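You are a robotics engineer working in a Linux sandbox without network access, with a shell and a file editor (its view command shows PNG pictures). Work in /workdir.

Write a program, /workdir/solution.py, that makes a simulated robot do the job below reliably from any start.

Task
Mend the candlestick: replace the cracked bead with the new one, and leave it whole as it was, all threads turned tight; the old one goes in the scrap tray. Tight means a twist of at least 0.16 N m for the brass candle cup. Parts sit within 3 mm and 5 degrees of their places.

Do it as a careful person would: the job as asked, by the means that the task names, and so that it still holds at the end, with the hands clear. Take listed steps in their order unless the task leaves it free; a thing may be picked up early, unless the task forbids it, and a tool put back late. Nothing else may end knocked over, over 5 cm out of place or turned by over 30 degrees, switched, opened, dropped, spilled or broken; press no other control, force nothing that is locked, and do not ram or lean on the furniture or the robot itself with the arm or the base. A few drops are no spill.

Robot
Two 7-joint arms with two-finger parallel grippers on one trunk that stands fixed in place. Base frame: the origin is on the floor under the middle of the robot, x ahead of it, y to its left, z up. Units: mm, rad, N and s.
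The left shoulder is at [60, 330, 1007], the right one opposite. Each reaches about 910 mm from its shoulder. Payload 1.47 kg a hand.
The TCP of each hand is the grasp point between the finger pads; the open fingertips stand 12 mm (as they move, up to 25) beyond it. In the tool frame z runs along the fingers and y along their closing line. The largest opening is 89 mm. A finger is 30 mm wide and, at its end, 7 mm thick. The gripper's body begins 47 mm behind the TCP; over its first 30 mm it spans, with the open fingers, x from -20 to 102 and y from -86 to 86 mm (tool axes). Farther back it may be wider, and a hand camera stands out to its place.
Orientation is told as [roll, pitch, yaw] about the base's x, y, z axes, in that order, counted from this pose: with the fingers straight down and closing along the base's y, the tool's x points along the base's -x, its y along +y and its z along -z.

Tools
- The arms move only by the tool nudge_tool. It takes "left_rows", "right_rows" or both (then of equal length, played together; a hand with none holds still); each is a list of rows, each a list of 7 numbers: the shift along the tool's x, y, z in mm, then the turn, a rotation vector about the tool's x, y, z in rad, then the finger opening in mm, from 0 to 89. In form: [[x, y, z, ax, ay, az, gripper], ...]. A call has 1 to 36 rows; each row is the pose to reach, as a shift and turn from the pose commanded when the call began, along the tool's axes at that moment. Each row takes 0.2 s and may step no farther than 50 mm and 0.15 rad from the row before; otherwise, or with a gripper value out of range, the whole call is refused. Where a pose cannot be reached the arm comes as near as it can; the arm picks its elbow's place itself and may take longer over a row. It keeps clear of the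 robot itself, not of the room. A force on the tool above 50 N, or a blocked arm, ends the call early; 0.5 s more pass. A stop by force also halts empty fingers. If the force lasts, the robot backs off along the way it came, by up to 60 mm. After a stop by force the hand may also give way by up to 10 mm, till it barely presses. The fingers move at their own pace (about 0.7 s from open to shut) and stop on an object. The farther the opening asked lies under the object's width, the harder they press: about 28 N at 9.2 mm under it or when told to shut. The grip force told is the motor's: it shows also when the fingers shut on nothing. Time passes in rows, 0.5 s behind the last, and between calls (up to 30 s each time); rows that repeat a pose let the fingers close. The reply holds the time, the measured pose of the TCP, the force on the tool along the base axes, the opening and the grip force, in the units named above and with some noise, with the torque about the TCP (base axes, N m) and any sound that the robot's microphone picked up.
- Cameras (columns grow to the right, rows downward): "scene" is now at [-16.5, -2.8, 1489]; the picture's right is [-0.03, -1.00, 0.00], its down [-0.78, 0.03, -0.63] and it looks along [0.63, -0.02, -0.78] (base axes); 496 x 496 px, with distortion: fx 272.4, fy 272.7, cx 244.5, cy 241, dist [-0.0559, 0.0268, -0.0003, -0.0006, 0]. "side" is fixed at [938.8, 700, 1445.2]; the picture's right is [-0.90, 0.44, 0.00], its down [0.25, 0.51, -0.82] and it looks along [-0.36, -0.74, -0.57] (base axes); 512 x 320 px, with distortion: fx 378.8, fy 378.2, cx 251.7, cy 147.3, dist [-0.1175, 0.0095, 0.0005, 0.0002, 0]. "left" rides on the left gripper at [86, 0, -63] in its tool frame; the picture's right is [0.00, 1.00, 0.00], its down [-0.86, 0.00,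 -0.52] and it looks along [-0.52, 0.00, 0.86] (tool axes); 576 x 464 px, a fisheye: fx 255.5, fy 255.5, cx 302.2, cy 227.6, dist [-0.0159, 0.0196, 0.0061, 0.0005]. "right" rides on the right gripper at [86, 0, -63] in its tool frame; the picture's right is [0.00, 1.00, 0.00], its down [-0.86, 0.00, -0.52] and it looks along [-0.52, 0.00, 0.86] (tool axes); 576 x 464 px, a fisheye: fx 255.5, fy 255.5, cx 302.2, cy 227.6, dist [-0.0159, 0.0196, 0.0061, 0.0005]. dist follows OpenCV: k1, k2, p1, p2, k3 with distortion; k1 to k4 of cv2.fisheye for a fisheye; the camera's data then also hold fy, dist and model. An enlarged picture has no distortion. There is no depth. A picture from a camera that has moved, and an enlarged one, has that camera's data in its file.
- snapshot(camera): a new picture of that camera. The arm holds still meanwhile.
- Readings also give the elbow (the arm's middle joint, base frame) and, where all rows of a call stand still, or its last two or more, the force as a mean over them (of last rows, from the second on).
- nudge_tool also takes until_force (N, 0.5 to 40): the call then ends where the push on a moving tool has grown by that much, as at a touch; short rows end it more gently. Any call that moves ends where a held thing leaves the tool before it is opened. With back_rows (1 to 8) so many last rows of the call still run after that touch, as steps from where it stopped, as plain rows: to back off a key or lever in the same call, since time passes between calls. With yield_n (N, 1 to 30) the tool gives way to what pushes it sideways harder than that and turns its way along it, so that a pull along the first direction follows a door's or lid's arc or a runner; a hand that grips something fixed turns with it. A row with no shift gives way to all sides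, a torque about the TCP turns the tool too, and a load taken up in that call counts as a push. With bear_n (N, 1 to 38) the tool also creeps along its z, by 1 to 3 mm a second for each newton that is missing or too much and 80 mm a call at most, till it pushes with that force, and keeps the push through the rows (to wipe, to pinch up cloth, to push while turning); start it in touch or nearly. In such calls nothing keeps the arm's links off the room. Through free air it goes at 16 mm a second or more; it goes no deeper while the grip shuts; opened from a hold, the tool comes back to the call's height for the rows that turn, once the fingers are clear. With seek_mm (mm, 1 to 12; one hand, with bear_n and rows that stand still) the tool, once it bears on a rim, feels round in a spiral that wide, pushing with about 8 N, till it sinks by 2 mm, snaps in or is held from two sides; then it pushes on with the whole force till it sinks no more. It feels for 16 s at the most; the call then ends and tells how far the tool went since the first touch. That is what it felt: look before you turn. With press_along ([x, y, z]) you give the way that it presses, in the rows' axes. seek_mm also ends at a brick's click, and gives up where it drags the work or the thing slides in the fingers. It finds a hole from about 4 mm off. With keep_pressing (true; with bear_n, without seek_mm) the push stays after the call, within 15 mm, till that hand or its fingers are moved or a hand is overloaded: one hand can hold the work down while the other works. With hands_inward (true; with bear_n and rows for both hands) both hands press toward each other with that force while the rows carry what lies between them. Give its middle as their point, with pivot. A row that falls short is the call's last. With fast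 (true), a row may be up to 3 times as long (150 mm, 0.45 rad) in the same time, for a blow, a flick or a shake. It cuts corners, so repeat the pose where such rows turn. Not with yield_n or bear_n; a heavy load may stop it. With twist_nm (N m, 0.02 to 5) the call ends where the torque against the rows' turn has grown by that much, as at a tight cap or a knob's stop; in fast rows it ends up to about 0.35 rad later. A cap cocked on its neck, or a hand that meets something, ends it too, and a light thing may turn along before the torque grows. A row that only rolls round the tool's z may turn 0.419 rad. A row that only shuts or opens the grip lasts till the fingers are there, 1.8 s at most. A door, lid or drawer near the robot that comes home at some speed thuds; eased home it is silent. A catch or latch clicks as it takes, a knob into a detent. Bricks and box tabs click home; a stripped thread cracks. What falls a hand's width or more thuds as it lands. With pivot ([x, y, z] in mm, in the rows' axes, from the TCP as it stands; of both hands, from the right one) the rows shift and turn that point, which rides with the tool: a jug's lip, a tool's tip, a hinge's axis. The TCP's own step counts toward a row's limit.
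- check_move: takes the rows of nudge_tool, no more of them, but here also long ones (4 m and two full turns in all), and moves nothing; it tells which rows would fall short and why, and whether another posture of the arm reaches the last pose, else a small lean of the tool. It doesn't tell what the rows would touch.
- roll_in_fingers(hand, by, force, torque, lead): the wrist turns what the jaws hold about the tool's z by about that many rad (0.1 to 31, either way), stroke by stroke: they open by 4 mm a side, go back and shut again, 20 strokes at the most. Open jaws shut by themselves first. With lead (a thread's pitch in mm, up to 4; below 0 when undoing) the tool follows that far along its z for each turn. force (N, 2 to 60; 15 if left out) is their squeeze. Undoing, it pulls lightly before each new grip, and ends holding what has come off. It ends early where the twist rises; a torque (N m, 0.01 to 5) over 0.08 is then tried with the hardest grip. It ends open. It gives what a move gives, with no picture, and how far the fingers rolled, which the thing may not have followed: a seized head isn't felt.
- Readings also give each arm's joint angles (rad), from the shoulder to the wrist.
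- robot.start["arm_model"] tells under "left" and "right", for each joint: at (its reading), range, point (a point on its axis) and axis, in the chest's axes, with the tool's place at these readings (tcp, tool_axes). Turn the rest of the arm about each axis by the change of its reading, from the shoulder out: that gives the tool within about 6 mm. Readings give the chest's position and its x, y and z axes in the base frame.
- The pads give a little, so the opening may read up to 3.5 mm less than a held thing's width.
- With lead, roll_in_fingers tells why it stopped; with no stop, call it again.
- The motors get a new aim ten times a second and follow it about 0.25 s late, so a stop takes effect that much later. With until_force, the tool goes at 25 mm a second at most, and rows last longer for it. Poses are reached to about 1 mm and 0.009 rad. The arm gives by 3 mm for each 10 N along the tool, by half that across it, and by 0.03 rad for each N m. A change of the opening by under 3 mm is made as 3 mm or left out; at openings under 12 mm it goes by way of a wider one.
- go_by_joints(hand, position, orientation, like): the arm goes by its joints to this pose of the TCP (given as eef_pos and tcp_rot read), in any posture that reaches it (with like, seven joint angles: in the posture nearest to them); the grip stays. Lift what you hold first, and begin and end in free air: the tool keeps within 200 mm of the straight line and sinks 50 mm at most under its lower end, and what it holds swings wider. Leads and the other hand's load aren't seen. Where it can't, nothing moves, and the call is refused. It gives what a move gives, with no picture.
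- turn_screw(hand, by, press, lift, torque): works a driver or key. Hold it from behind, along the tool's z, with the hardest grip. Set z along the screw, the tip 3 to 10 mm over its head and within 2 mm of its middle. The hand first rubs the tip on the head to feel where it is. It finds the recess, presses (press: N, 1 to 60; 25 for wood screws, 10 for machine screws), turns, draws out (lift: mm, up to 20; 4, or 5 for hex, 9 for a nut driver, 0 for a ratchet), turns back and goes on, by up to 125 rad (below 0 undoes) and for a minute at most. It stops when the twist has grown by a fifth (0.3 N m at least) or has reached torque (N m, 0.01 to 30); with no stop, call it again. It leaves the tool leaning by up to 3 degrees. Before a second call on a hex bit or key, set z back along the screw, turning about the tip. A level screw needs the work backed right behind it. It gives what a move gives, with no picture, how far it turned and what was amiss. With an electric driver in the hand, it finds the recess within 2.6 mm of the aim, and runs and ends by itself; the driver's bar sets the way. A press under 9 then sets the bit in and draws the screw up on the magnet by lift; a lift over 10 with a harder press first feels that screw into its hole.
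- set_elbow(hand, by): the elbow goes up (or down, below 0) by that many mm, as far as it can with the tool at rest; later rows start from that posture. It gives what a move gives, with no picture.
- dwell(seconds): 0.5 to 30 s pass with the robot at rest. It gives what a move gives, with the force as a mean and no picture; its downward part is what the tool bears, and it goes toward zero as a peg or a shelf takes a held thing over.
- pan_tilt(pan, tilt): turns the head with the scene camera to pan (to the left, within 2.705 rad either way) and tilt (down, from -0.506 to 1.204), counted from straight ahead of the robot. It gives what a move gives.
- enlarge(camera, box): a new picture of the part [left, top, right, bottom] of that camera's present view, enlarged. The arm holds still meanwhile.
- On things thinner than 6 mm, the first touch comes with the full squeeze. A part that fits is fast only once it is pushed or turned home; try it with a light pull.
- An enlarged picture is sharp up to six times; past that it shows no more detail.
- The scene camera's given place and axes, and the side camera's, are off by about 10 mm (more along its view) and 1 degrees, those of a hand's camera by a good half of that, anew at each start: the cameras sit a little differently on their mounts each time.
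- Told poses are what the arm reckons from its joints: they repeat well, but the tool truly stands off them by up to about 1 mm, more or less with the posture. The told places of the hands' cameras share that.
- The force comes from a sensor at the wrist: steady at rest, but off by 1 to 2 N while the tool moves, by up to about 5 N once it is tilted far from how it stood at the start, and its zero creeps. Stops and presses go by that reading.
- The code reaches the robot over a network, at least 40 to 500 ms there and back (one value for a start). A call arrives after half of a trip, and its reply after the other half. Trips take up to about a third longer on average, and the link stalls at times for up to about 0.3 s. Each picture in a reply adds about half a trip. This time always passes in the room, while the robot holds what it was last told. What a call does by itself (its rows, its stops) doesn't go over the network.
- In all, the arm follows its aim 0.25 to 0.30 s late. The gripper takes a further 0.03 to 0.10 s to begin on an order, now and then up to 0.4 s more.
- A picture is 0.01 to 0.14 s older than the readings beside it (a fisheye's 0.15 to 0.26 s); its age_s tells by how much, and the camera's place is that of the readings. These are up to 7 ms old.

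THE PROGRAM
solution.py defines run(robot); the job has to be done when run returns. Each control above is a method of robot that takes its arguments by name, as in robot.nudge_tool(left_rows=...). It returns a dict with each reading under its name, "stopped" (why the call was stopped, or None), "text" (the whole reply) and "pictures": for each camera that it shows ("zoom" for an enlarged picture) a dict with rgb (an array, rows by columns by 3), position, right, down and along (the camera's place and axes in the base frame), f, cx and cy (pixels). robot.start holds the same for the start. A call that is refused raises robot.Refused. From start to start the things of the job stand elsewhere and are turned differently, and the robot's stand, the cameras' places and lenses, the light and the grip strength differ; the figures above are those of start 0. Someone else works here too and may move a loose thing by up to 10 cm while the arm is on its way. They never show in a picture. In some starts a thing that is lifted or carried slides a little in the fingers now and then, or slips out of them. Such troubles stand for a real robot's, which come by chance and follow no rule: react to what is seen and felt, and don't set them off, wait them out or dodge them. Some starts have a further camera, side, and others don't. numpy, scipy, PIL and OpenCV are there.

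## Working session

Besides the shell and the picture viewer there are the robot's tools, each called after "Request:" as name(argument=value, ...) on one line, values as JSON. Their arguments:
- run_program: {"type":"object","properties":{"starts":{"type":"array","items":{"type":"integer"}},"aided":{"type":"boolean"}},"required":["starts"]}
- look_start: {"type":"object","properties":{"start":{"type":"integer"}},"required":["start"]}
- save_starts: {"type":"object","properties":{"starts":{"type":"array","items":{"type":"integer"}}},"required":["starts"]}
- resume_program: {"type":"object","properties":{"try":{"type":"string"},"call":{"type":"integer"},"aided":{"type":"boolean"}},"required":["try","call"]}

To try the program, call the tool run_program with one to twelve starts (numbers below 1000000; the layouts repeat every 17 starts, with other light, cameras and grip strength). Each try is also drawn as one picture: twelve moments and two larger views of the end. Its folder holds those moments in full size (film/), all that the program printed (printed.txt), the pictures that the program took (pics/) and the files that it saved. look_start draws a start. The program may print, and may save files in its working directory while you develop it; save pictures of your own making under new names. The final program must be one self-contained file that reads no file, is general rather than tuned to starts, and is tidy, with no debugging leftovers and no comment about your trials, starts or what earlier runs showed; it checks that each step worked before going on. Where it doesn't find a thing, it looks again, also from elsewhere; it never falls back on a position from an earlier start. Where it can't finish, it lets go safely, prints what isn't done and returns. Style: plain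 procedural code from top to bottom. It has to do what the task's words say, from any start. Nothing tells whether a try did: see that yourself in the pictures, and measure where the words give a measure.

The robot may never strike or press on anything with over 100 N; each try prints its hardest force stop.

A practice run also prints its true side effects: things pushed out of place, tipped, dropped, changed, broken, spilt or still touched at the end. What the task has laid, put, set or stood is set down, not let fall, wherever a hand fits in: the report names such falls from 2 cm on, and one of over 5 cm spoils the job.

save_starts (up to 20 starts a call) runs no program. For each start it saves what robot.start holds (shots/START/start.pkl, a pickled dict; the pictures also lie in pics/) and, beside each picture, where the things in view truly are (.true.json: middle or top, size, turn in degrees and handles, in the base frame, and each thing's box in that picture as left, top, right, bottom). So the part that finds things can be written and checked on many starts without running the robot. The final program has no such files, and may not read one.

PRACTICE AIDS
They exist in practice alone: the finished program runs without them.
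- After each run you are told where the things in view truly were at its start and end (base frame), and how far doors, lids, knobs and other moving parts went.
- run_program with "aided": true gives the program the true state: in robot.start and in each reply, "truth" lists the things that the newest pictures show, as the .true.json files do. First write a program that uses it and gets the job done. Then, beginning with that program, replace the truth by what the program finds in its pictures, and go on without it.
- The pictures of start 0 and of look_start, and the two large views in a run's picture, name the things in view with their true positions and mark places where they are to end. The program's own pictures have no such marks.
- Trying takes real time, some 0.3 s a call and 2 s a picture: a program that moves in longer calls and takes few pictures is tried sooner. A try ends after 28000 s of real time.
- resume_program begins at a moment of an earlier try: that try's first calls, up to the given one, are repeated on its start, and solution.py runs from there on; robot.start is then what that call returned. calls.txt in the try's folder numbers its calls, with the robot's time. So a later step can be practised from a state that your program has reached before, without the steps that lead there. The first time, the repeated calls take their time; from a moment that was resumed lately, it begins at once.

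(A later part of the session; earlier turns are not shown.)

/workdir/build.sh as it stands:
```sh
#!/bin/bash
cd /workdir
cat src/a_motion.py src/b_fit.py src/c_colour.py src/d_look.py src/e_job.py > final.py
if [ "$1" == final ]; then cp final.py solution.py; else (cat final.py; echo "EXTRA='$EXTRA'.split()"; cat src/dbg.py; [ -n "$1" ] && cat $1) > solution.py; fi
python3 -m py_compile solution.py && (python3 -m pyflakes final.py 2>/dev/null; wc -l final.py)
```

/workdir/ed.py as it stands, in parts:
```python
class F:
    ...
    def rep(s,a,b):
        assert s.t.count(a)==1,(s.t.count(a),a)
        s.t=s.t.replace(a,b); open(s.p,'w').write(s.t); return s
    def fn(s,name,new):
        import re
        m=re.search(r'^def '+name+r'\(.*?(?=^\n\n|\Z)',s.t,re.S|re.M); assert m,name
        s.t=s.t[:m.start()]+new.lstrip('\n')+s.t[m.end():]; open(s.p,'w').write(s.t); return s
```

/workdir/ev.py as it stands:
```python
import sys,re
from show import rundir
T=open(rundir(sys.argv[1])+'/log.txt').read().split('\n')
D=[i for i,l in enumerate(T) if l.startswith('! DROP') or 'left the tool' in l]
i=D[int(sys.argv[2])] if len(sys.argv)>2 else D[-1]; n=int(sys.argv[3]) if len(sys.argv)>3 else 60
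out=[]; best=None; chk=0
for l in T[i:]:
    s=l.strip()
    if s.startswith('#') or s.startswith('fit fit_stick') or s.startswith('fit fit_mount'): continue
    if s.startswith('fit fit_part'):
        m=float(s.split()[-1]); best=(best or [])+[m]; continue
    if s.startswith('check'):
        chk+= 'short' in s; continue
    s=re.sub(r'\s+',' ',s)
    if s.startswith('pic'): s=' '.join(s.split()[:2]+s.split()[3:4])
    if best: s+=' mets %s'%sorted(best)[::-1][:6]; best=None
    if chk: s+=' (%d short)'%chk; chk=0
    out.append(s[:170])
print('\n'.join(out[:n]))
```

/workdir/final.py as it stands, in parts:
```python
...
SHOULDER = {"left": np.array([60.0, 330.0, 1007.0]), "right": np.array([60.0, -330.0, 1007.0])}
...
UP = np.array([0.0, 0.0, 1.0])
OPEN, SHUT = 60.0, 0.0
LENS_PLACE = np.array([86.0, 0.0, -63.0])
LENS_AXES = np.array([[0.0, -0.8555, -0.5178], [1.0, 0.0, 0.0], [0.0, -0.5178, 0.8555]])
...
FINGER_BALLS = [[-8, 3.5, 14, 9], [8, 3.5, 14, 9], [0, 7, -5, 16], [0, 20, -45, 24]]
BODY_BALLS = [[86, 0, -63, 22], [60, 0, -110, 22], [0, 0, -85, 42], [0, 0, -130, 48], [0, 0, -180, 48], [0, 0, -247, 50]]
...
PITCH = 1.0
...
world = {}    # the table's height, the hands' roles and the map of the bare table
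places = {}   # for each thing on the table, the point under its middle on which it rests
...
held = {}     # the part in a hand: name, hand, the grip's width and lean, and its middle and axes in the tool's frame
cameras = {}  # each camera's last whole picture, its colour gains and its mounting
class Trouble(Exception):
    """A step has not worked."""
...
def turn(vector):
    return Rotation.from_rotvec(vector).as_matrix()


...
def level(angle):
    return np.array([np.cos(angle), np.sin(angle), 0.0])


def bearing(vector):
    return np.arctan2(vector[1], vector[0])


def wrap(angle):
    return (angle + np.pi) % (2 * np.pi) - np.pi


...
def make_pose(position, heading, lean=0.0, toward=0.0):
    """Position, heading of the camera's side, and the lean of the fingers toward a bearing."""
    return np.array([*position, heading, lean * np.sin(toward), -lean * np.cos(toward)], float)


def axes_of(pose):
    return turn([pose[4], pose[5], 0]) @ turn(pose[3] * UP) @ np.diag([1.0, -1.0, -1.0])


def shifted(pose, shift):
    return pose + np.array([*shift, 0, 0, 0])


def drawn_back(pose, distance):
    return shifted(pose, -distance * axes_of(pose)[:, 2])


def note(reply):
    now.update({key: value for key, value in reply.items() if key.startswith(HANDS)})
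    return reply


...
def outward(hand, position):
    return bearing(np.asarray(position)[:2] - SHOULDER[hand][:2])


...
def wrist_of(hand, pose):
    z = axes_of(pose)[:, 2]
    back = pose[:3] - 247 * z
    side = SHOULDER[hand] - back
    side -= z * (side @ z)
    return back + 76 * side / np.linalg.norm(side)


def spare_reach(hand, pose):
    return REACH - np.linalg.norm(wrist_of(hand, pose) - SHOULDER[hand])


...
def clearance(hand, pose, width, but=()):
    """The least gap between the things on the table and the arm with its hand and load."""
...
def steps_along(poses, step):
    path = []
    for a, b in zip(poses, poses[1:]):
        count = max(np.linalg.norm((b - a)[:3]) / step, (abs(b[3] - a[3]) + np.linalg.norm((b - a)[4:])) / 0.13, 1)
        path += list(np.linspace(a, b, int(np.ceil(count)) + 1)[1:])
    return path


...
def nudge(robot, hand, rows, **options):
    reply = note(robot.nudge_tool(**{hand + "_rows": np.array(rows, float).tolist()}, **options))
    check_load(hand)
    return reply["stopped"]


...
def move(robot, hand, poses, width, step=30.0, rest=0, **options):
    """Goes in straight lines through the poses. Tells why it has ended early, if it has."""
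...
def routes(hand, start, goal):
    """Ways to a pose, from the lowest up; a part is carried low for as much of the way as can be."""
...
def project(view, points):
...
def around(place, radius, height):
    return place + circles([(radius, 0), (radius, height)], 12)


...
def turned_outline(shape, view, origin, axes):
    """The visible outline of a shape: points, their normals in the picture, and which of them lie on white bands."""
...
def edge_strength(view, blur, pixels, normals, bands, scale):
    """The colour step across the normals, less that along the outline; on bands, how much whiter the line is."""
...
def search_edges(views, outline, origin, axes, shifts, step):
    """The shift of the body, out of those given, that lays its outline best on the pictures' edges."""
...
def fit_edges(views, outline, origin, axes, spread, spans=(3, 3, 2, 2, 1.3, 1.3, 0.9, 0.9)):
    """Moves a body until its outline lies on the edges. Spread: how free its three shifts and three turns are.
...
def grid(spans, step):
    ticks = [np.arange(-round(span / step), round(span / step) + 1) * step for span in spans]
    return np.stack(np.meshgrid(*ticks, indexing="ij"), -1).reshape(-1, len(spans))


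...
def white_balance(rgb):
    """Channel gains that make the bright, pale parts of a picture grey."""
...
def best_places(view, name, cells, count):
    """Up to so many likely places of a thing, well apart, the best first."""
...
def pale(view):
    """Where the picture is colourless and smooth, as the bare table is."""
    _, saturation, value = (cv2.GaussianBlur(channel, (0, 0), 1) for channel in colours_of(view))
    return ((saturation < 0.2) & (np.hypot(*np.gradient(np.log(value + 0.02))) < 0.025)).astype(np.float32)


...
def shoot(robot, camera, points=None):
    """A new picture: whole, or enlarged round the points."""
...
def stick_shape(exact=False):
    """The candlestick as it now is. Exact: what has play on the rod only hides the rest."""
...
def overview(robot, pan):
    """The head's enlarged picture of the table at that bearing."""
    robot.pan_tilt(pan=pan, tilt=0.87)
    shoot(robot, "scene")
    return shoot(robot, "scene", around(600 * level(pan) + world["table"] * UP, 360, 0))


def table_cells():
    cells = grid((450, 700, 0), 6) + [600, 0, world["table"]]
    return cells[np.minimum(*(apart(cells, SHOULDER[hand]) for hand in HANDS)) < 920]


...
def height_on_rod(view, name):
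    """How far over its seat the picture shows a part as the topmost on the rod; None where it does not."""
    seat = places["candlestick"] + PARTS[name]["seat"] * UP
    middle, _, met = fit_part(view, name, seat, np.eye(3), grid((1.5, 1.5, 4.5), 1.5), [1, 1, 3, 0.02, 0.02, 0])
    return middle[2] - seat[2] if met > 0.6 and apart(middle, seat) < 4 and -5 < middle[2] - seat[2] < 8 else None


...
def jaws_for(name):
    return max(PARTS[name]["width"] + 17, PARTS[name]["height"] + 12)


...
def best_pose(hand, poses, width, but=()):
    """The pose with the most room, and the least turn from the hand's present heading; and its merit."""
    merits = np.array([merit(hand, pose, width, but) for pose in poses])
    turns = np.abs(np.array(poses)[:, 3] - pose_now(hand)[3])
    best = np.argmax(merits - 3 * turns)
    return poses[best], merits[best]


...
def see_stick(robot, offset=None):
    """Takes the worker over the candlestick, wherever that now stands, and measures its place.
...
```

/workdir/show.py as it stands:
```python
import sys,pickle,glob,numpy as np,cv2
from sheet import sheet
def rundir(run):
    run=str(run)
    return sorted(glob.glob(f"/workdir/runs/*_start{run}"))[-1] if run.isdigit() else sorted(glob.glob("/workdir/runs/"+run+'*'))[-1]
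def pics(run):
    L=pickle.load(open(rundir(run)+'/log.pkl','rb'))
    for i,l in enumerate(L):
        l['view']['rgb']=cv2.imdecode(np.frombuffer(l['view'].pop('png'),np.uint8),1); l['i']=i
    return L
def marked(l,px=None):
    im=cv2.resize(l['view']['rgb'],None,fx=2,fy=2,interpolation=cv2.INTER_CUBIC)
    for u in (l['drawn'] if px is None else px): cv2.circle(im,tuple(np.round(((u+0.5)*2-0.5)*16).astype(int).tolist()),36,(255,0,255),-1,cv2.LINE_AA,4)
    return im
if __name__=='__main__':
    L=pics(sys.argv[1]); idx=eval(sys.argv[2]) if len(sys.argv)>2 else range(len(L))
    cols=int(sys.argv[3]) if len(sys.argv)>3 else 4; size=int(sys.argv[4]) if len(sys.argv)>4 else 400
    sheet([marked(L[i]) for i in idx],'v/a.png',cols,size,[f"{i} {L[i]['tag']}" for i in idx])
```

View /workdir/runs/030_start42/film.png

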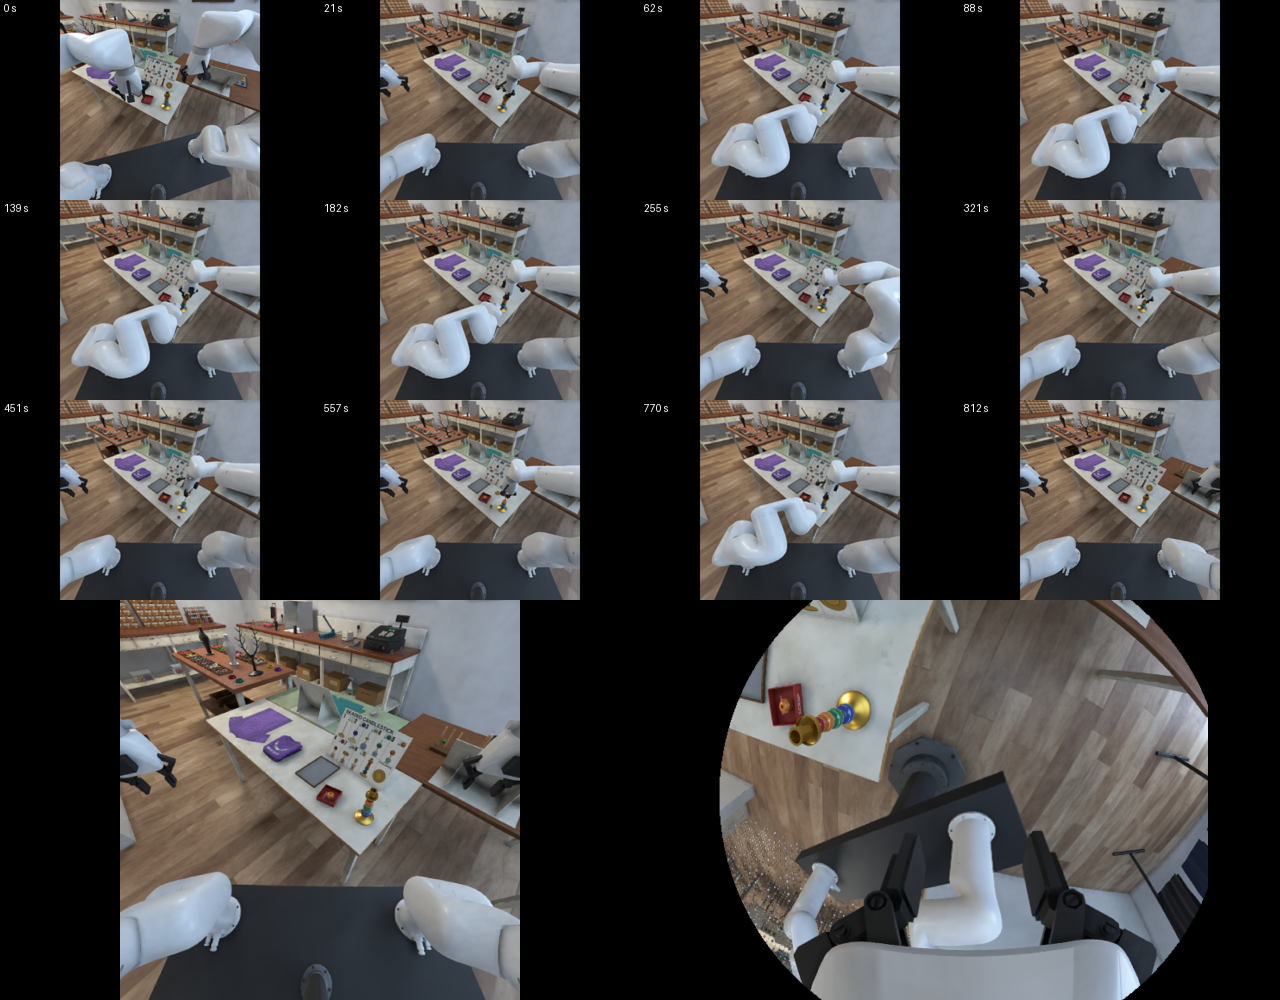

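View /workdir/runs/030_start41/film.png

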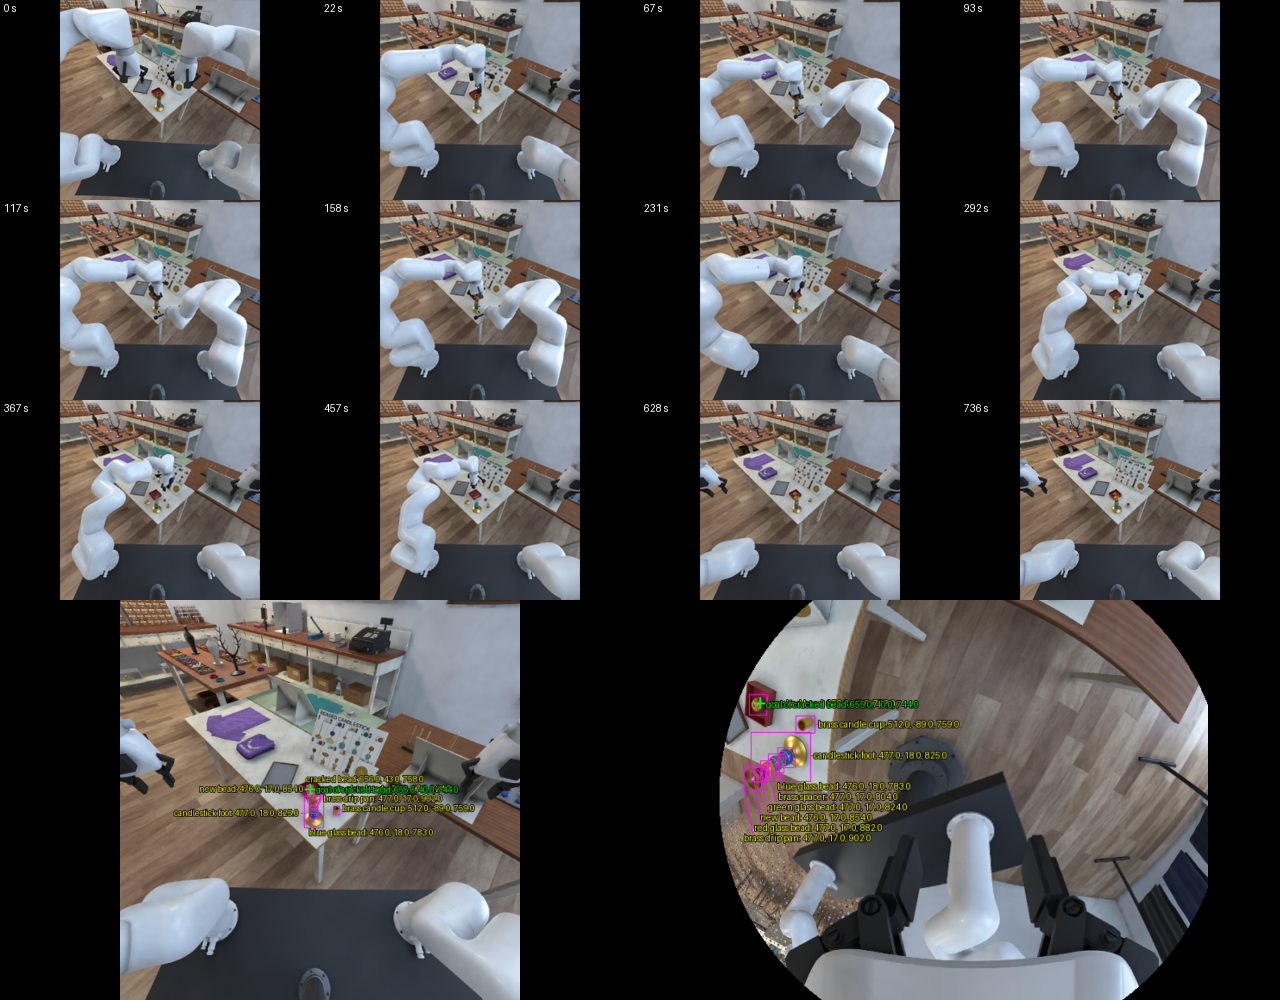

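```bash
cd /workdir; grep -n "#297 " runs/030_start41/log.txt | cut -c1-700; python3 ev.py 41 0 200 | grep -v "^blob\|^load" | cut -c1-150 | tail -70
```

```text
882:    #297 nudge r t712.9 [552.5, -139.2, 800.4] [0.0, 1.089, -0.551] F [1.4, -0.6, -0.1] T [-0.01, 0.02, 0.05] w 28.5 g 28.2 q [2.8, -1.5, -1.9, 0.8, -0.4, 1.9, -2.0]  ['the right wrist leant on something, up to 51 N', 'stops so far: 1', 'stopped in row 15 (right hand): the arm was blocked; the commanded pose is now the measured one']
> lift_off_rod [] #189
> lay_in_scrap [] #190
pic 31 left
pic 32 left
> locate ['new bead'] #198
pic 33 left
> pick_up ['new bead'] #201
plan ('left', array([823.01, 232.3 , 769.76, 0.17, 0.05, -0.3 ]))
pic 34 left
part new bead True [821.16 231.37 745.98] [-0.02 -0. 1. ] mets [1.0, 0.42, 0.23]
plan ('left', array([821.79, 231.48, 775.33, 0.17, 0.05, -0.3 ]))
> lay_down [] #207
spot [595.88 201.69 740.41] [ 0.36 0.1 -0.26]
pic 35 left
pic 36 left
part new bead True [596.11 201.52 740.63] [ 0. -0.02 1. ] mets [1.0, 0.63, 0.28]
> pick_up ['new bead'] #214
plan ('left', array([596.11, 201.52, 769.13, 0.36, 0. , 0. ]))
pic 37 left
part new bead True [596.3 201.52 740.07] [-0.03 -0.01 1. ] mets [1.0, 0.68, 0.21]
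plan ('left', array([596.3 , 201.52, 768.57, 0.36, 0. , 0. ]))
> put_on_rod [] #220
pic 38 left
pic 39 left
height new bead 0.28270126557595177 mets [0.93, 0.72, 0.53]
> pick_up ['red bead'] #231
plan ('left', array([586.06, -68.62, 768.62, 0.55, 0. , 0. ]))
pic 40 left
part red bead True [586.05 -68.72 740.37] [0.01 0.01 1. ] mets [1.0, 0.87, 0.51]
plan ('left', array([586.05, -68.72, 768.37, 0.55, 0. , 0. ]))
> put_on_rod [] #237
pic 41 left
pic 42 left
height red bead 0.8094159843919897 mets [0.93, 0.79, 0.58]
> pick_up ['drip pan'] #247
plan ('left', array([551.31, 116.28, 764.96, -0.11, 0. , 0. ]))
pic 43 left
part drip pan True [551.87 116.38 739.93] [0.04 0.01 1. ] mets [0.9, 0.57, 0.45]
plan ('left', array([551.87, 116.38, 764.97, -0.11, 0. , 0. ]))
> put_on_rod [] #253
pic 44 left
pic 45 left
height drip pan -0.4275552709917747 mets [0.93, 0.54, 0.47]
> pick_up ['candle cup'] #263
plan ('left', array([502.39, -88.87, 771.46, -3.22, -0.04, -0.5 ]))
pic 46 left
part candle cup False [511.47 -89.57 740.19] [-1. 0.08 0.01] mets [0.51, 0.39, 0.32, 0.32, 0.29, 0.28]
> locate ['candle cup'] #266
pic 47 right
pic 48 right
plan ('left', array([ 565.73, -115.08, 767.19, -0.08, -0.08, -1.1 ]))
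pic 49 left
part candle cup True [ 580.98 -116.14 740.43] [-0.92 0.38 -0. ] mets [0.79, 0.53, 0.49, 0.47, 0.45, 0.43]
plan ('left', array([ 567.01, -110.35, 767.34, -0.39, -0.42, -1.02])) (3 short)
pic 50 left
part candle cup True [ 581.08 -115.85 740.24] [-0.91 0.41 -0.01] mets [0.96, 0.61, 0.35]
plan ('right', array([ 572.79, -112.09, 771.71, 2.72, -0.21, -0.46]))
pic 51 right
part candle cup True [ 582.39 -115.08 740.35] [-0.91 0.41 -0. ] mets [0.9, 0.9, 0.89, 0.68, 0.63, 0.43]
plan ('right', array([ 575.64, -112.05, 772.57, 2.72, -0.16, -0.36]))
> lay_down [] #296
spot [510.88 -88.31 740.41] [2.59 0.57 0.94]
! lay_down Trouble('the right hand has not reached [ 552. -140. 800.]')
> let_go [] #297
> lay_down [] #297
spot [510.88 -88.31 740.41] [2.59 0.57 0.94]
pic 52 right
pic 53 right
part candle cup True [512.19 -88.94 739.99] [ 0. -0. 1.] mets [0.95, 0.52, 0.35]
```

```bash
cd /workdir; python3 ev.py 40 0 90 | grep -v "^load" | cut -c1-150; grep -n "leant\|blocked" runs/030*/log.txt | cut -c1-120
```

```text
! DROP ('drip pan', False) 15
! lay_down Lost('the drip pan has slipped out of the fingers')
> recover ['drip pan'] #93
pic 13 right
height drip pan None mets [0.32, 0.32, 0.29]
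> locate ['drip pan'] #96
pic 14 left
pic 15 left
blob 15 drip pan [[553.0, 36.0, 740.0]] 1.0
pic 16 left
blob 16 drip pan [[554.0, 36.0, 740.0]] 1.0
> pick_up ['drip pan'] #107
plan ('right', array([554.5 , 36.4 , 764.54, -1.16, 0. , 0. ]))
pic 17 right
blob 17 drip pan [[553.0, 35.0, 740.0]] 1.0
part drip pan True [552.37 35.07 739.23] [-0. 0.01 1. ] mets [0.96, 0.62, 0.5]
plan ('right', array([552.37, 35.07, 764.23, -1.16, 0. , 0. ]))
> lay_down [] #117
spot [550.98 40.06 739.54] [-1.15 0.01 0. ]
pic 18 right
pic 19 right
blob 19 drip pan [[552.0, 41.0, 740.0]] 1.0
part drip pan True [551.42 40.66 739.31] [-0. 0. 1.] mets [0.95, 0.62, 0.49]
> grip_on_rod ['red bead'] #124
pic 20 right
> lift_off_rod [] #130
> lay_down [] #131
spot [ 430.98 -154.94 739.54] [-1.66 0. -0. ]
! DROP ('red bead', False) 8
! lay_down Lost('the red bead has slipped out of the fingers')
> recover ['red bead'] #133
pic 21 right
height red bead None mets [0.21, 0.15, 0.14]
> locate ['red bead'] #136
pic 22 right
blob 22 red bead [] 0.0
pic 23 right
blob 23 red bead [] 0.0
pic 24 right
blob 24 red bead [] 0.0
pic 25 scene
pic 26 scene
blob 26 red bead [[829.0, 152.0, 740.0], [735.0, 171.0, 740.0]] 0.76
pic 27 left
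blob 27 red bead [[709.0, 74.0, 740.0]] 0.51
pic 28 left
blob 28 red bead [[741.0, 178.0, 740.0]] 0.77
pic 29 left
blob 29 red bead [] 0.26
pic 30 left
blob 30 red bead [[709.0, 72.0, 740.0]] 0.5
pic 31 left
blob 31 red bead [[740.0, 179.0, 740.0]] 0.76
pic 32 left
blob 32 red bead [] 0.33
pic 33 scene
pic 34 scene
blob 34 red bead [[834.0, 156.0, 740.0], [738.0, 174.0, 740.0]] 0.85
pic 35 left
blob 35 red bead [[710.0, 70.0, 740.0]] 0.49
pic 36 left
blob 36 red bead [[740.0, 180.0, 740.0]] 0.77
pic 37 left
blob 37 red bead [] 0.27
pic 38 left
blob 38 red bead [[710.0, 72.0, 740.0]] 0.57
pic 39 left
blob 39 red bead [[742.0, 178.0, 740.0]] 0.76
pic 40 left
blob 40 red bead [] 0.31
pic 41 scene
pic 42 scene
blob 42 red bead [[771.0, -99.0, 740.0]] 0.44
pic 43 right
blob 43 red bead [] 0.34
pic 44 right
blob 44 red bead [] 0.23
pic 45 right
blob 45 red bead [] 0.17
pic 46 side
blob 46 red bead [[920.0, -22.0, 740.0], [776.0, 88.0, 740.0]] 0.77
pic 47 right
blob 47 red bead [] 0.18
pic 48 right
blob 48 red bead [] 0.12
pic 49 right
blob 49 red bead [] 0.01
pic 50 left
blob 50 red bead [[712.0, 98.0, 740.0]] 0.62
pic 51 left
runs/030_start41/log.txt:882:    #297 nudge r t712.9 [552.5, -139.2, 800.4] [0.0, 1.089, -0.551] F [1.4, -0.6, -0.1] T [
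runs/030_start41/log.txt:888:    #298 nudge r t714.6 [552.5, -140.2, 801.2] [0.009, 1.098, -0.543] F [1.5, -0.6, 0.1] T 
```

```bash
cd /workdir; python3 ev.py 42 0 140 | grep -v "^load\|^pic" | cut -c1-150
```

```text
! DROP ('drip pan', False) 16
! lay_down Lost('the drip pan has slipped out of the fingers')
> recover ['drip pan'] #89
height drip pan None mets [0.23, 0.21, 0.2]
> locate ['drip pan'] #92
blob 12 drip pan [[564.0, -208.0, 741.0]] 0.99
> pick_up ['drip pan'] #94
plan ('right', array([ 563.8 , -207.7 , 766.08, 0.54, 0. , 0. ]))
blob 13 drip pan [[563.0, -208.0, 741.0]] 1.0
part drip pan True [ 563.42 -208.4 740.84] [-0.01 -0. 1. ] mets [0.97, 0.58, 0.55]
plan ('right', array([ 563.42, -208.4 , 765.84, 0.54, 0. , 0. ]))
> lay_down [] #100
spot [ 667.27 -193.18 741.08] [ 1.12 -0. 0. ]
blob 15 drip pan [[668.0, -192.0, 741.0]] 0.99
part drip pan True [ 667.96 -192.83 740.26] [0.02 0.05 1. ] mets [0.91, 0.68, 0.59]
> grip_on_rod ['red bead'] #107
> lift_off_rod [] #113
> lay_down [] #114
spot [ 372.27 -173.18 741.08] [ 2.27 -0. -0. ]
blob 18 red bead [[376.0, -175.0, 741.0]] 1.0
part red bead True [ 373.27 -172.96 740.44] [-0. 0.02 1. ] mets [1.0, 0.78, 0.64]
> locate ['scrap tray'] #121
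blob 19 scrap tray [[596.0, -57.0, 741.0]] 0.99
> grip_on_rod ['cracked bead'] #123
> lift_off_rod [] #129
> lay_in_scrap [] #130
! DROP ('cracked bead', False) 20
! lay_in_scrap Lost('the cracked bead has slipped out of the fingers')
> recover ['cracked bead'] #132
height cracked bead None mets [0.35, 0.3, 0.23]
> locate ['cracked bead'] #135
blob 22 cracked bead [[582.0, -158.0, 741.0]] 0.97
blob 23 cracked bead [[583.0, -163.0, 741.0]] 0.96
> locate ['scrap tray'] #140
blob 24 scrap tray [[596.0, -56.0, 741.0]] 0.99
> pick_up ['cracked bead'] #143
plan ('right', array([ 582.93, -163.13, 769.58, 1.51, 0. , 0. ]))
blob 25 cracked bead [[584.0, -160.0, 741.0]] 0.94
part cracked bead True [ 582.29 -161.68 740.66] [-0. -0.03 1. ] mets [0.98, 0.83, 0.5]
plan ('right', array([ 582.29, -161.68, 769.15, 1.51, 0. , 0. ]))
> lay_in_scrap [] #149
blob 26 scrap tray [[594.0, -57.0, 741.0]] 0.96
blob 27 cracked bead [[593.0, -59.0, 741.0]] 0.96
> locate ['new bead'] #157
blob 28 new bead [[850.0, -10.0, 741.0]] 0.98
> pick_up ['new bead'] #159
plan ('right', array([840.07, -7.51, 767.73, -0.22, -0.23, -1.07]))
blob 29 new bead [[853.0, -10.0, 741.0]] 0.99
part new bead True [848.09 -10.28 747.57] [ 0.02 -0.01 1. ] mets [1.0, 0.79, 0.41]
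plan ('right', array([838.93, -8.29, 775.22, -0.21, -0.21, -0.98]))
> lay_down [] #165
spot [ 582.27 -183.18 741.08] [1.77 1. 0.21]
blob 31 new bead [[582.0, -183.0, 741.0]] 0.96
part new bead True [ 581.44 -182.18 741.63] [-0.02 0.01 1. ] mets [1.0, 0.88, 0.36]
> pick_up ['new bead'] #173
plan ('right', array([ 581.44, -182.18, 770.13, 0.88, 0. , 0. ]))
blob 32 new bead [[584.0, -177.0, 741.0]] 0.95
part new bead True [ 581.93 -180.69 741.07] [-0.02 -0.02 1. ] mets [1.0, 0.83, 0.48]
plan ('right', array([ 581.93, -180.69, 769.56, 0.88, 0. , 0. ]))
> put_on_rod [] #179
height new bead 0.804264440522843 mets [0.95, 0.78, 0.4]
> pick_up ['red bead'] #189
plan ('right', array([ 373.27, -172.96, 768.44, 2.26, 0. , 0. ]))
blob 35 red bead [[374.0, -174.0, 741.0]] 0.98
part red bead True [ 373.04 -173.01 740.24] [-0. 0.02 1. ] mets [1.0, 0.8, 0.58]
plan ('right', array([ 373.04, -173.01, 768.24, 2.26, 0. , 0. ]))
! pick_up Lost('the red bead has slipped out of the fingers')
> recover ['red bead'] #195
height red bead None mets [0.22, 0.16, 0.13]
> locate ['red bead'] #198
blob 37 red bead [[421.0, -153.0, 741.0]] 0.94
blob 38 red bead [[421.0, -153.0, 741.0]] 0.95
> locate ['red bead'] #203
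blob 39 red bead [[421.0, -153.0, 741.0]] 0.88
> pick_up ['red bead'] #206
plan ('right', array([ 420.7 , -153.2 , 769.08, 2.56, 0. , 0. ]))
blob 40 red bead [[421.0, -152.0, 741.0]] 0.97
part red bead True [ 417.97 -153.23 743.36] [ 0.01 -0.01 1. ] mets [1.0, 0.77, 0.59]
plan ('right', array([ 417.97, -153.23, 771.36, 2.56, 0. , 0. ]))
> put_on_rod [] #212
! DROP ('red bead', True) 10
! see_stick Lost('the red bead has slipped out of the fingers')
! put_on_rod Lost('the red bead has slipped out of the fingers')
> recover ['red bead'] #214
height red bead None mets [0.19, 0.18, 0.17]
> locate ['red bead'] #217
blob 42 red bead [[422.0, -154.0, 741.0]] 0.94
> locate ['red bead'] #219
blob 43 red bead [[422.0, -154.0, 741.0]] 0.92
> pick_up ['red bead'] #221
plan ('right', array([ 422.3 , -154. , 769.08, 1.95, 0. , 0. ]))
blob 44 red bead [[420.0, -154.0, 741.0]] 0.93
part red bead True [ 419.2 -151.75 743.43] [ 0. -0.02 1. ] mets [1.0, 0.88, 0.54]
plan ('right', array([ 419.2 , -151.75, 771.43, 2.56, 0. , 0. ]))
blob 45 red bead [[420.0, -154.0, 741.0]] 0.99
part red bead True [ 418.36 -152.86 743.34] [ 0.02 -0.01 1. ] mets [1.0, 0.8, 0.57]
plan ('right', array([ 418.36, -152.86, 771.34, 2.56, 0. , 0. ]))
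> put_on_rod [] #229
height red bead -0.8645161930062386 mets [0.96, 0.77, 0.75]
> pick_up ['drip pan'] #241
plan ('right', array([ 667.96, -192.83, 765.41, 1.12, 0. , 0. ]))
```

```bash
cd /workdir; cat ed.py; awk 'length>120{print FILENAME":"FNR": "$0}' src/[a-e]_*.py; python3 - <<'E'
import re,ast
s=open('final.py').read(); t=ast.parse(s)
names=[n.name for n in t.body if isinstance(n,(ast.FunctionDef,ast.ClassDef))]
for n in t.body:
    if isinstance(n,ast.Assign):
        for x in ast.walk(n.targets[0]):
            if isinstance(x,ast.Name): names.append(x.id)
print([ (n,len(re.findall(r'\b'+n+r'\b',s))) for n in names if len(re.findall(r'\b'+n+r'\b',s))<=2])
# locals that shadow globals
for f in t.body:
    if isinstance(f,ast.FunctionDef):
        loc={x.id for x in ast.walk(f) if isinstance(x,ast.Name) and isinstance(x.ctx,ast.Store)}|{a.arg for x in ast.walk(f) if isinstance(x,ast.arguments) for a in x.args}
        sh=loc&set(names)
        if sh: print(f.name,sh)
E
```

```text
class F:
    def __init__(s,p): s.p='/workdir/src/'+p+'.py'; s.t=open(s.p).read()
    def rep(s,a,b):
        assert s.t.count(a)==1,(s.t.count(a),a)
        s.t=s.t.replace(a,b); open(s.p,'w').write(s.t); return s
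    def fn(s,name,new):
        import re
        m=re.search(r'^def '+name+r'\(.*?(?=^\n\n|\Z)',s.t,re.S|re.M); assert m,name
        s.t=s.t[:m.start()]+new.lstrip('\n')+s.t[m.end():]; open(s.p,'w').write(s.t); return s
src/a_motion.py:22: BODY_BALLS = [[86, 0, -63, 22], [60, 0, -110, 22], [0, 0, -85, 42], [0, 0, -130, 48], [0, 0, -180, 48], [0, 0, -247, 50]]
src/a_motion.py:32:     """A shape lists turned bodies, each with its (radius, height) profile and its kind; solids hide those before them."""
src/a_motion.py:203:     balls = [[x, side * (width / 2 + y), z, radius] for side in (-1, 1) for x, y, z, radius in FINGER_BALLS] + BODY_BALLS
src/a_motion.py:207:     points = np.vstack([pose[:3] + balls[:, :3] @ axes_of(pose).T, np.linspace(SHOULDER[hand], wrist_of(hand, pose), 14)])
src/a_motion.py:296:                 key=lambda route: min(wanted, *(clearance(hand, pose, span) for pose in steps_along([start, *route], 15))))
src/b_fit.py:106:             strength = edge_strength(view, 0.5 * step * scale, project(view, points + shifts[:, None]), normals, bands, scale)
src/c_colour.py:34:                 hull = cv2.convexHull(np.clip(project(view, around(place, radius + 3, height)), -9999, 9999).astype(np.int32))
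src/d_look.py:56:     return turned_outline(stick_shape(True), view, origin + axes @ frame.T @ (places["candlestick"] - position), axes @ frame.T)
src/d_look.py:63:     origin = search_edges(views, hand_outline, np.zeros(3), np.eye(3), grid((span, span, 2.5 * span), 1.5) @ facing.T, 1.5)
src/d_look.py:107:             yield from best_places(shoot(robot, "side") if pan is None else overview(robot, pan), name, table_cells(), 2)
src/d_look.py:147:     fits = {depth: fit_edges([view], outline, middle + depth * sight, axes, spread, (0.8, 0.7, 0.6, 0.6)) for depth in (0, -9, 9)}
src/d_look.py:153:     tilts = {"candle cup": (0, np.pi / 2, np.pi), "drip pan": (0, np.pi, 0.3, np.pi - 0.3)}.get(name, np.linspace(0, np.pi / 2, 6))
src/e_job.py:102:                 plans.append((score - 20 * tilt - 15 * (tilt > 0.25) + 3 * (hand == world["worker"]) - cost, hand, pose))
src/e_job.py:229:             pose, good = best_pose(hand, [shifted(p, -axes_of(p) @ held["middle"]) for p in poses], jaws_for(name), ["scrap tray"])
src/e_job.py:367:             poses.append(drawn_back(make_pose(stick + 12 * UP - 33 * level(toward), toward + side * np.pi / 2, 0.7, toward), 25))
src/e_job.py:368:     pose = max(poses, key=lambda pose: merit(hand, pose, 0, ["candlestick"]) - 5 * abs(wrap(bearing(axes_of(pose)[:, 2]) - ahead)))
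src/e_job.py:378:         nudge(robot, hand, [[*axes.T @ shift, 0, 0, 0, SHUT]] * 8, bear_n=15, keep_pressing=True, press_along=(axes.T @ -UP).tolist())
src/e_job.py:587:         cameras[camera] = dict(whole=picture, gain=white_balance(picture["rgb"]), mount=(LENS_PLACE, LENS_AXES), shift=np.zeros(3))
src/e_job.py:597:         print(f"Stopped: {trouble}. Not done:", "; ".join(f"{step.__name__.replace('_', ' ')} the {name}" for step, name in steps))
[('swing', 2), ('check_load', 2), ('routes', 2), ('unfold', 2), ('straight_outline', 2), ('nearest_edges', 2), ('white_balance', 2), ('tint', 2), ('tint_of', 2), ('blob_scores', 2), ('map_table', 2), ('guesses', 2), ('attitudes', 2), ('load_points', 2), ('examine_load', 2), ('load_is_upright', 2), ('grasp_pose', 2), ('grasp_headings', 2), ('choose_spot', 2), ('fetch', 2), ('lay_in_scrap', 2), ('put_on_rod', 2), ('undo_thread', 2), ('run_down', 2), ('tighten', 2), ('survey', 2), ('screw_on', 2), ('recover', 2), ('carry_out', 2), ('let_go', 2), ('run', 2), ('REACH', 2), ('LENS_PLACE', 2), ('LENS_AXES', 2), ('FINGER_EDGES', 2), ('FINGER_BALLS', 2), ('BODY_BALLS', 2), ('USUAL_TABLE_HEIGHT', 2), ('TWIST', 2), ('LOWER_BEADS', 2), ('PAN_SHAPE', 2), ('HUES', 2)]
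move {'rest'}
white_balance {'pale'}
blob_scores {'around'}
```

```bash
cd /workdir; cp -r src src_bak_030; python3 - <<'E'
from ed import F
import re
a=F('a_motion')
a.rep('''BODY_BALLS = [[86, 0, -63, 22], [60, 0, -110, 22], [0, 0, -85, 42], [0, 0, -130, 48], [0, 0, -180, 48], [0, 0, -247, 50]]
''','''BODY_BALLS = [[86, 0, -63, 22], [60, 0, -110, 22], [0, 0, -85, 42], [0, 0, -130, 48], [0, 0, -180, 48],
              [0, 0, -247, 50]]
''')
a.rep('''FINGER_EDGES = np''','''# a finger's edges and the balls (x, y, z, radius) that cover the hand, in the tool's frame, y counted from the pad
FINGER_EDGES = np''')
a.rep('''TWIST = 0.235
''','''TWIST = 0.235  # N m: what the wrist has to feel, safely over the 0.16 that is asked
''')
a.rep('''    """A shape lists turned bodies, each with its (radius, height) profile and its kind; solids hide those before them."""''',
'''    """A shape lists turned bodies, each a (radius, height) profile and its kind; solids hide those before them."""''')
a.rep('''    balls = [[x, side * (width / 2 + y), z, radius] for side in (-1, 1) for x, y, z, radius in FINGER_BALLS] + BODY_BALLS
''','''    balls = [[x, side * (width / 2 + y), z, r] for side in (-1, 1) for x, y, z, r in FINGER_BALLS] + BODY_BALLS
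''')
a.rep('''    points = np.vstack([pose[:3] + balls[:, :3] @ axes_of(pose).T, np.linspace(SHOULDER[hand], wrist_of(hand, pose), 14)])
''','''    arm = np.linspace(SHOULDER[hand], wrist_of(hand, pose), 14)
    points = np.vstack([pose[:3] + balls[:, :3] @ axes_of(pose).T, arm])
''')
a.rep('np.full(14, 55.0)','np.full(len(arm), 55.0)')
a.rep('''    route = max(routes(hand, start, goal),
                key=lambda route: min(wanted, *(clearance(hand, pose, span) for pose in steps_along([start, *route], 15))))
    stopped = move(robot, hand, route, SHUT if loaded else width, step=12 if loaded else 30, rest=3)
''','''    route = max(routes(hand, start, goal),
                key=lambda way: min(wanted, *(clearance(hand, pose, span) for pose in steps_along([start, *way], 15))))
    stopped = move(robot, hand, route, SHUT if loaded else width, step=12 if loaded else 30, rest=3)
''')
a.rep('step=30.0, rest=0, **options','step=30.0, pause=0, **options').rep('path[-1:] * rest','path[-1:] * pause')
for n in 'a_motion','e_job':
    f=F(n); f.t=re.sub(r'\brest=(\d)',r'pause=\1',f.t); open(f.p,'w').write(f.t)
b=F('b_fit')
b.rep('''            strength = edge_strength(view, 0.5 * step * scale, project(view, points + shifts[:, None]), normals, bands, scale)
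''','''            pixels = project(view, points + shifts[:, None])
            strength = edge_strength(view, 0.5 * step * scale, pixels, normals, bands, scale)
''')
c=F('c_colour')
c.rep('''                hull = cv2.convexHull(np.clip(project(view, around(place, radius + 3, height)), -9999, 9999).astype(np.int32))
                cv2.fillConvexPoly(mask, hull, 0)
''','''                pixels = np.clip(project(view, around(place, radius + 3, height)), -9999, 9999)
                cv2.fillConvexPoly(mask, cv2.convexHull(pixels.astype(np.int32)), 0)
''')
c.rep('''        pale = (1 - low / high < limit) & (low > np.percentile(low, 60)) & (pixels.max(1) < 250)
        if pale.sum() > 100:
            gain = pixels[pale].mean() / pixels[pale].mean(0)
''','''        white = (1 - low / high < limit) & (low > np.percentile(low, 60)) & (pixels.max(1) < 250)
        if white.sum() > 100:
            gain = pixels[white].mean() / pixels[white].mean(0)
''')
c.rep('within, around = (sample','within, beyond = (sample').rep('(within - around)','(within - beyond)')
d=F('d_look')
d.rep('''    return turned_outline(stick_shape(True), view, origin + axes @ frame.T @ (places["candlestick"] - position), axes @ frame.T)
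''','''    foot = frame.T @ (places["candlestick"] - position)
    return turned_outline(stick_shape(True), view, origin + axes @ foot, axes @ frame.T)
''')
d.rep('''    origin = search_edges(views, hand_outline, np.zeros(3), np.eye(3), grid((span, span, 2.5 * span), 1.5) @ facing.T, 1.5)
''','''    shifts = grid((span, span, 2.5 * span), 1.5) @ facing.T
    origin = search_edges(views, hand_outline, np.zeros(3), np.eye(3), shifts, 1.5)
''')
d.rep('''            yield from best_places(shoot(robot, "side") if pan is None else overview(robot, pan), name, table_cells(), 2)
''','''            view = shoot(robot, "side") if pan is None else overview(robot, pan)
            yield from best_places(view, name, table_cells(), 2)
''')
d.rep('''    fits = {depth: fit_edges([view], outline, middle + depth * sight, axes, spread, (0.8, 0.7, 0.6, 0.6)) for depth in (0, -9, 9)}
''','''    fits = {depth: fit_edges([view], outline, middle + depth * sight, axes, spread, (0.8, 0.7, 0.6, 0.6))
            for depth in (0, -9, 9)}
''')
d.rep('''    tilts = {"candle cup": (0, np.pi / 2, np.pi), "drip pan": (0, np.pi, 0.3, np.pi - 0.3)}.get(name, np.linspace(0, np.pi / 2, 6))
    return [turn(tilt * level(angle)) for tilt in tilts
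''','''    tilts = {"candle cup": (0, np.pi / 2, np.pi), "drip pan": (0, np.pi, 0.3, np.pi - 0.3)}
    return [turn(tilt * level(angle)) for tilt in tilts.get(name, np.linspace(0, np.pi / 2, 6))
''')
e=F('e_job')
e.fn('merit','''
def merit(hand, pose, width, but=()):
    """How good a pose is to work in; below zero it is too tight or too far, or has a low wrist among unknown things."""
    fingers = axes_of(pose)[:, 2]
    if fingers[2] > -0.8 and abs(wrap(bearing(fingers) - outward(hand, pose))) > 1.25:
        return -50
    gap = min(clearance(hand, way, width, but) for way in (pose, drawn_back(pose, 45)))
    return min(gap - 4, 30, 10 * (spare_reach(hand, pose) + 2))
''')
e.rep('''                plans.append((score - 20 * tilt - 15 * (tilt > 0.25) + 3 * (hand == world["worker"]) - cost, hand, pose))
''','''                score += 3 * (hand == world["worker"]) - 20 * tilt - 15 * (tilt > 0.25)
                plans.append((score - cost, hand, pose))
''')
e.rep('''            pose, good = best_pose(hand, [shifted(p, -axes_of(p) @ held["middle"]) for p in poses], jaws_for(name), ["scrap tray"])
''','''            poses = [shifted(pose, -axes_of(pose) @ held["middle"]) for pose in poses]
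            pose, good = best_pose(hand, poses, jaws_for(name), ["scrap tray"])
''')
e.rep('''    ahead = outward(hand, stick)
    poses = []
    for toward in ahead + np.array([0, 0.25, -0.25, 0.5, -0.5]):
        for side in (1, -1):
            poses.append(drawn_back(make_pose(stick + 12 * UP - 33 * level(toward), toward + side * np.pi / 2, 0.7, toward), 25))
    pose = max(poses, key=lambda pose: merit(hand, pose, 0, ["candlestick"]) - 5 * abs(wrap(bearing(axes_of(pose)[:, 2]) - ahead)))
''','''    plans = []
    for offset in (0, 0.25, -0.25, 0.5, -0.5):
        toward = outward(hand, stick) + offset
        for heading in (toward + np.pi / 2, toward - np.pi / 2):
            pose = drawn_back(make_pose(stick + 12 * UP - 33 * level(toward), heading, 0.7, toward), 25)
            plans.append((merit(hand, pose, 0, ["candlestick"]) - 5 * abs(offset), pose))
    pose = max(plans, key=lambda plan: plan[0])[1]
''')
e.rep('''        nudge(robot, hand, [[*axes.T @ shift, 0, 0, 0, SHUT]] * 8, bear_n=15, keep_pressing=True, press_along=(axes.T @ -UP).tolist())
''','''        nudge(robot, hand, [[*axes.T @ shift, 0, 0, 0, SHUT]] * 8,
              bear_n=15, keep_pressing=True, press_along=(axes.T @ -UP).tolist())
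''')
e.fn('run_down','''
def run_down(robot):
    """Turns the cup lightly until the twist rises."""
    held.clear()
    for _ in range(4):
        reply = note(robot.roll_in_fingers(hand=world["worker"], by=31, force=15, lead=PITCH, torque=0.06))
        if "rose" in reply["text"]:
            return
    raise Trouble("the candle cup does not run down its thread")
''')
e.rep('''    height = height_on_rod(see_stick(robot), name)
    if height is None:
        places''','''    if height_on_rod(see_stick(robot), name) is None:
        places''')
e.rep('''        cameras[camera] = dict(whole=picture, gain=white_balance(picture["rgb"]), mount=(LENS_PLACE, LENS_AXES), shift=np.zeros(3))
''','''        cameras[camera] = dict(whole=picture, gain=white_balance(picture["rgb"]), mount=(LENS_PLACE, LENS_AXES),
                               shift=np.zeros(3))
''')
e.rep('''        print(f"Stopped: {trouble}. Not done:", "; ".join(f"{step.__name__.replace('_', ' ')} the {name}" for step, name in steps))
''','''        left = "; ".join(f"{step.__name__.replace('_', ' ')} the {name}" for step, name in steps)
        print(f"Stopped: {trouble}. Not done: {left}.")
''')
E
./build.sh; awk 'length>120{print FILENAME":"FNR": "$0}' final.py; grep -n "rest=" final.py; grep -h "roll_" runs/027*/log.txt | sed 's/.*\] *{/{/' | cut -c1-330 | head -30
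```

```text
1399 final.py
{'by': 31, 'force': 15, 'lead': 1.0, 'torque': 0.06} ['fingers rolled: 18.5', 'strokes: 7']
{'by': 31, 'force': 15, 'lead': 1.0, 'torque': 0.06} ['fingers rolled: 5.568', 'strokes: 4', 'stopped: the twist at the wrist rose to the torque asked for']
{'by': 31, 'force': 15, 'lead': 1.0, 'torque': 0.06} ['fingers rolled: 20.42', 'strokes: 7']
{'by': 31, 'force': 15, 'lead': 1.0, 'torque': 0.06} ['fingers rolled: 4.381', 'strokes: 4', 'stopped: the twist at the wrist rose to the torque asked for']
{'by': 31, 'force': 15, 'lead': 1.0, 'torque': 0.06} ['fingers rolled: 17.279', 'strokes: 7']
{'by': 31, 'force': 15, 'lead': 1.0, 'torque': 0.06} ['fingers rolled: 7.208', 'strokes: 5', 'stopped: the twist at the wrist rose to the torque asked for']
{'by': 31, 'force': 15, 'lead': 1.0, 'torque': 0.06} ['fingers rolled: 16.406', 'strokes: 6']
{'by': 31, 'force': 15, 'lead': 1.0, 'torque': 0.06} ['fingers rolled: 8.081', 'strokes: 5', 'stopped: the twist at the wrist rose to the torque asked for']
{'by': 31, 'force': 15, 'lead': 1.0, 'torque': 0.06} ['fingers rolled: 18.85', 'strokes: 7']
{'by': 31, 'force': 15, 'lead': 1.0, 'torque': 0.06} ['fingers rolled: 5.812', 'strokes: 4', 'stopped: the twist at the wrist rose to the torque asked for']
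{'by': 31, 'force': 15, 'lead': 1.0, 'torque': 0.06} ['fingers rolled: 18.85', 'strokes: 7']
{'by': 31, 'force': 15, 'lead': 1.0, 'torque': 0.06} ['fingers rolled: 5.69', 'strokes: 4', 'stopped: the twist at the wrist rose to the torque asked for']
{'by': 31, 'force': 15, 'lead': 1.0, 'torque': 0.06} ['fingers rolled: 17.279', 'strokes: 7']
{'by': 31, 'force': 15, 'lead': 1.0, 'torque': 0.06} ['fingers rolled: 6.72', 'strokes: 5', 'stopped: the twist at the wrist rose to the torque asked for']
{'by': 31, 'force': 15, 'lead': 1.0, 'torque': 0.06} ['fingers rolled: 18.326', 'strokes: 7']
{'by': 31, 'force': 15, 'lead': 1.0, 'torque': 0.06} ['fingers rolled: 6.161', 'strokes: 5', 'stopped: the twist at the wrist rose to the torque asked for']
```

```bash
cd /workdir; ./build.sh final; cmp final.py solution.py && echo same; grep -c "dbg\|truth" solution.py
```

```text
1399 final.py
same
0
```

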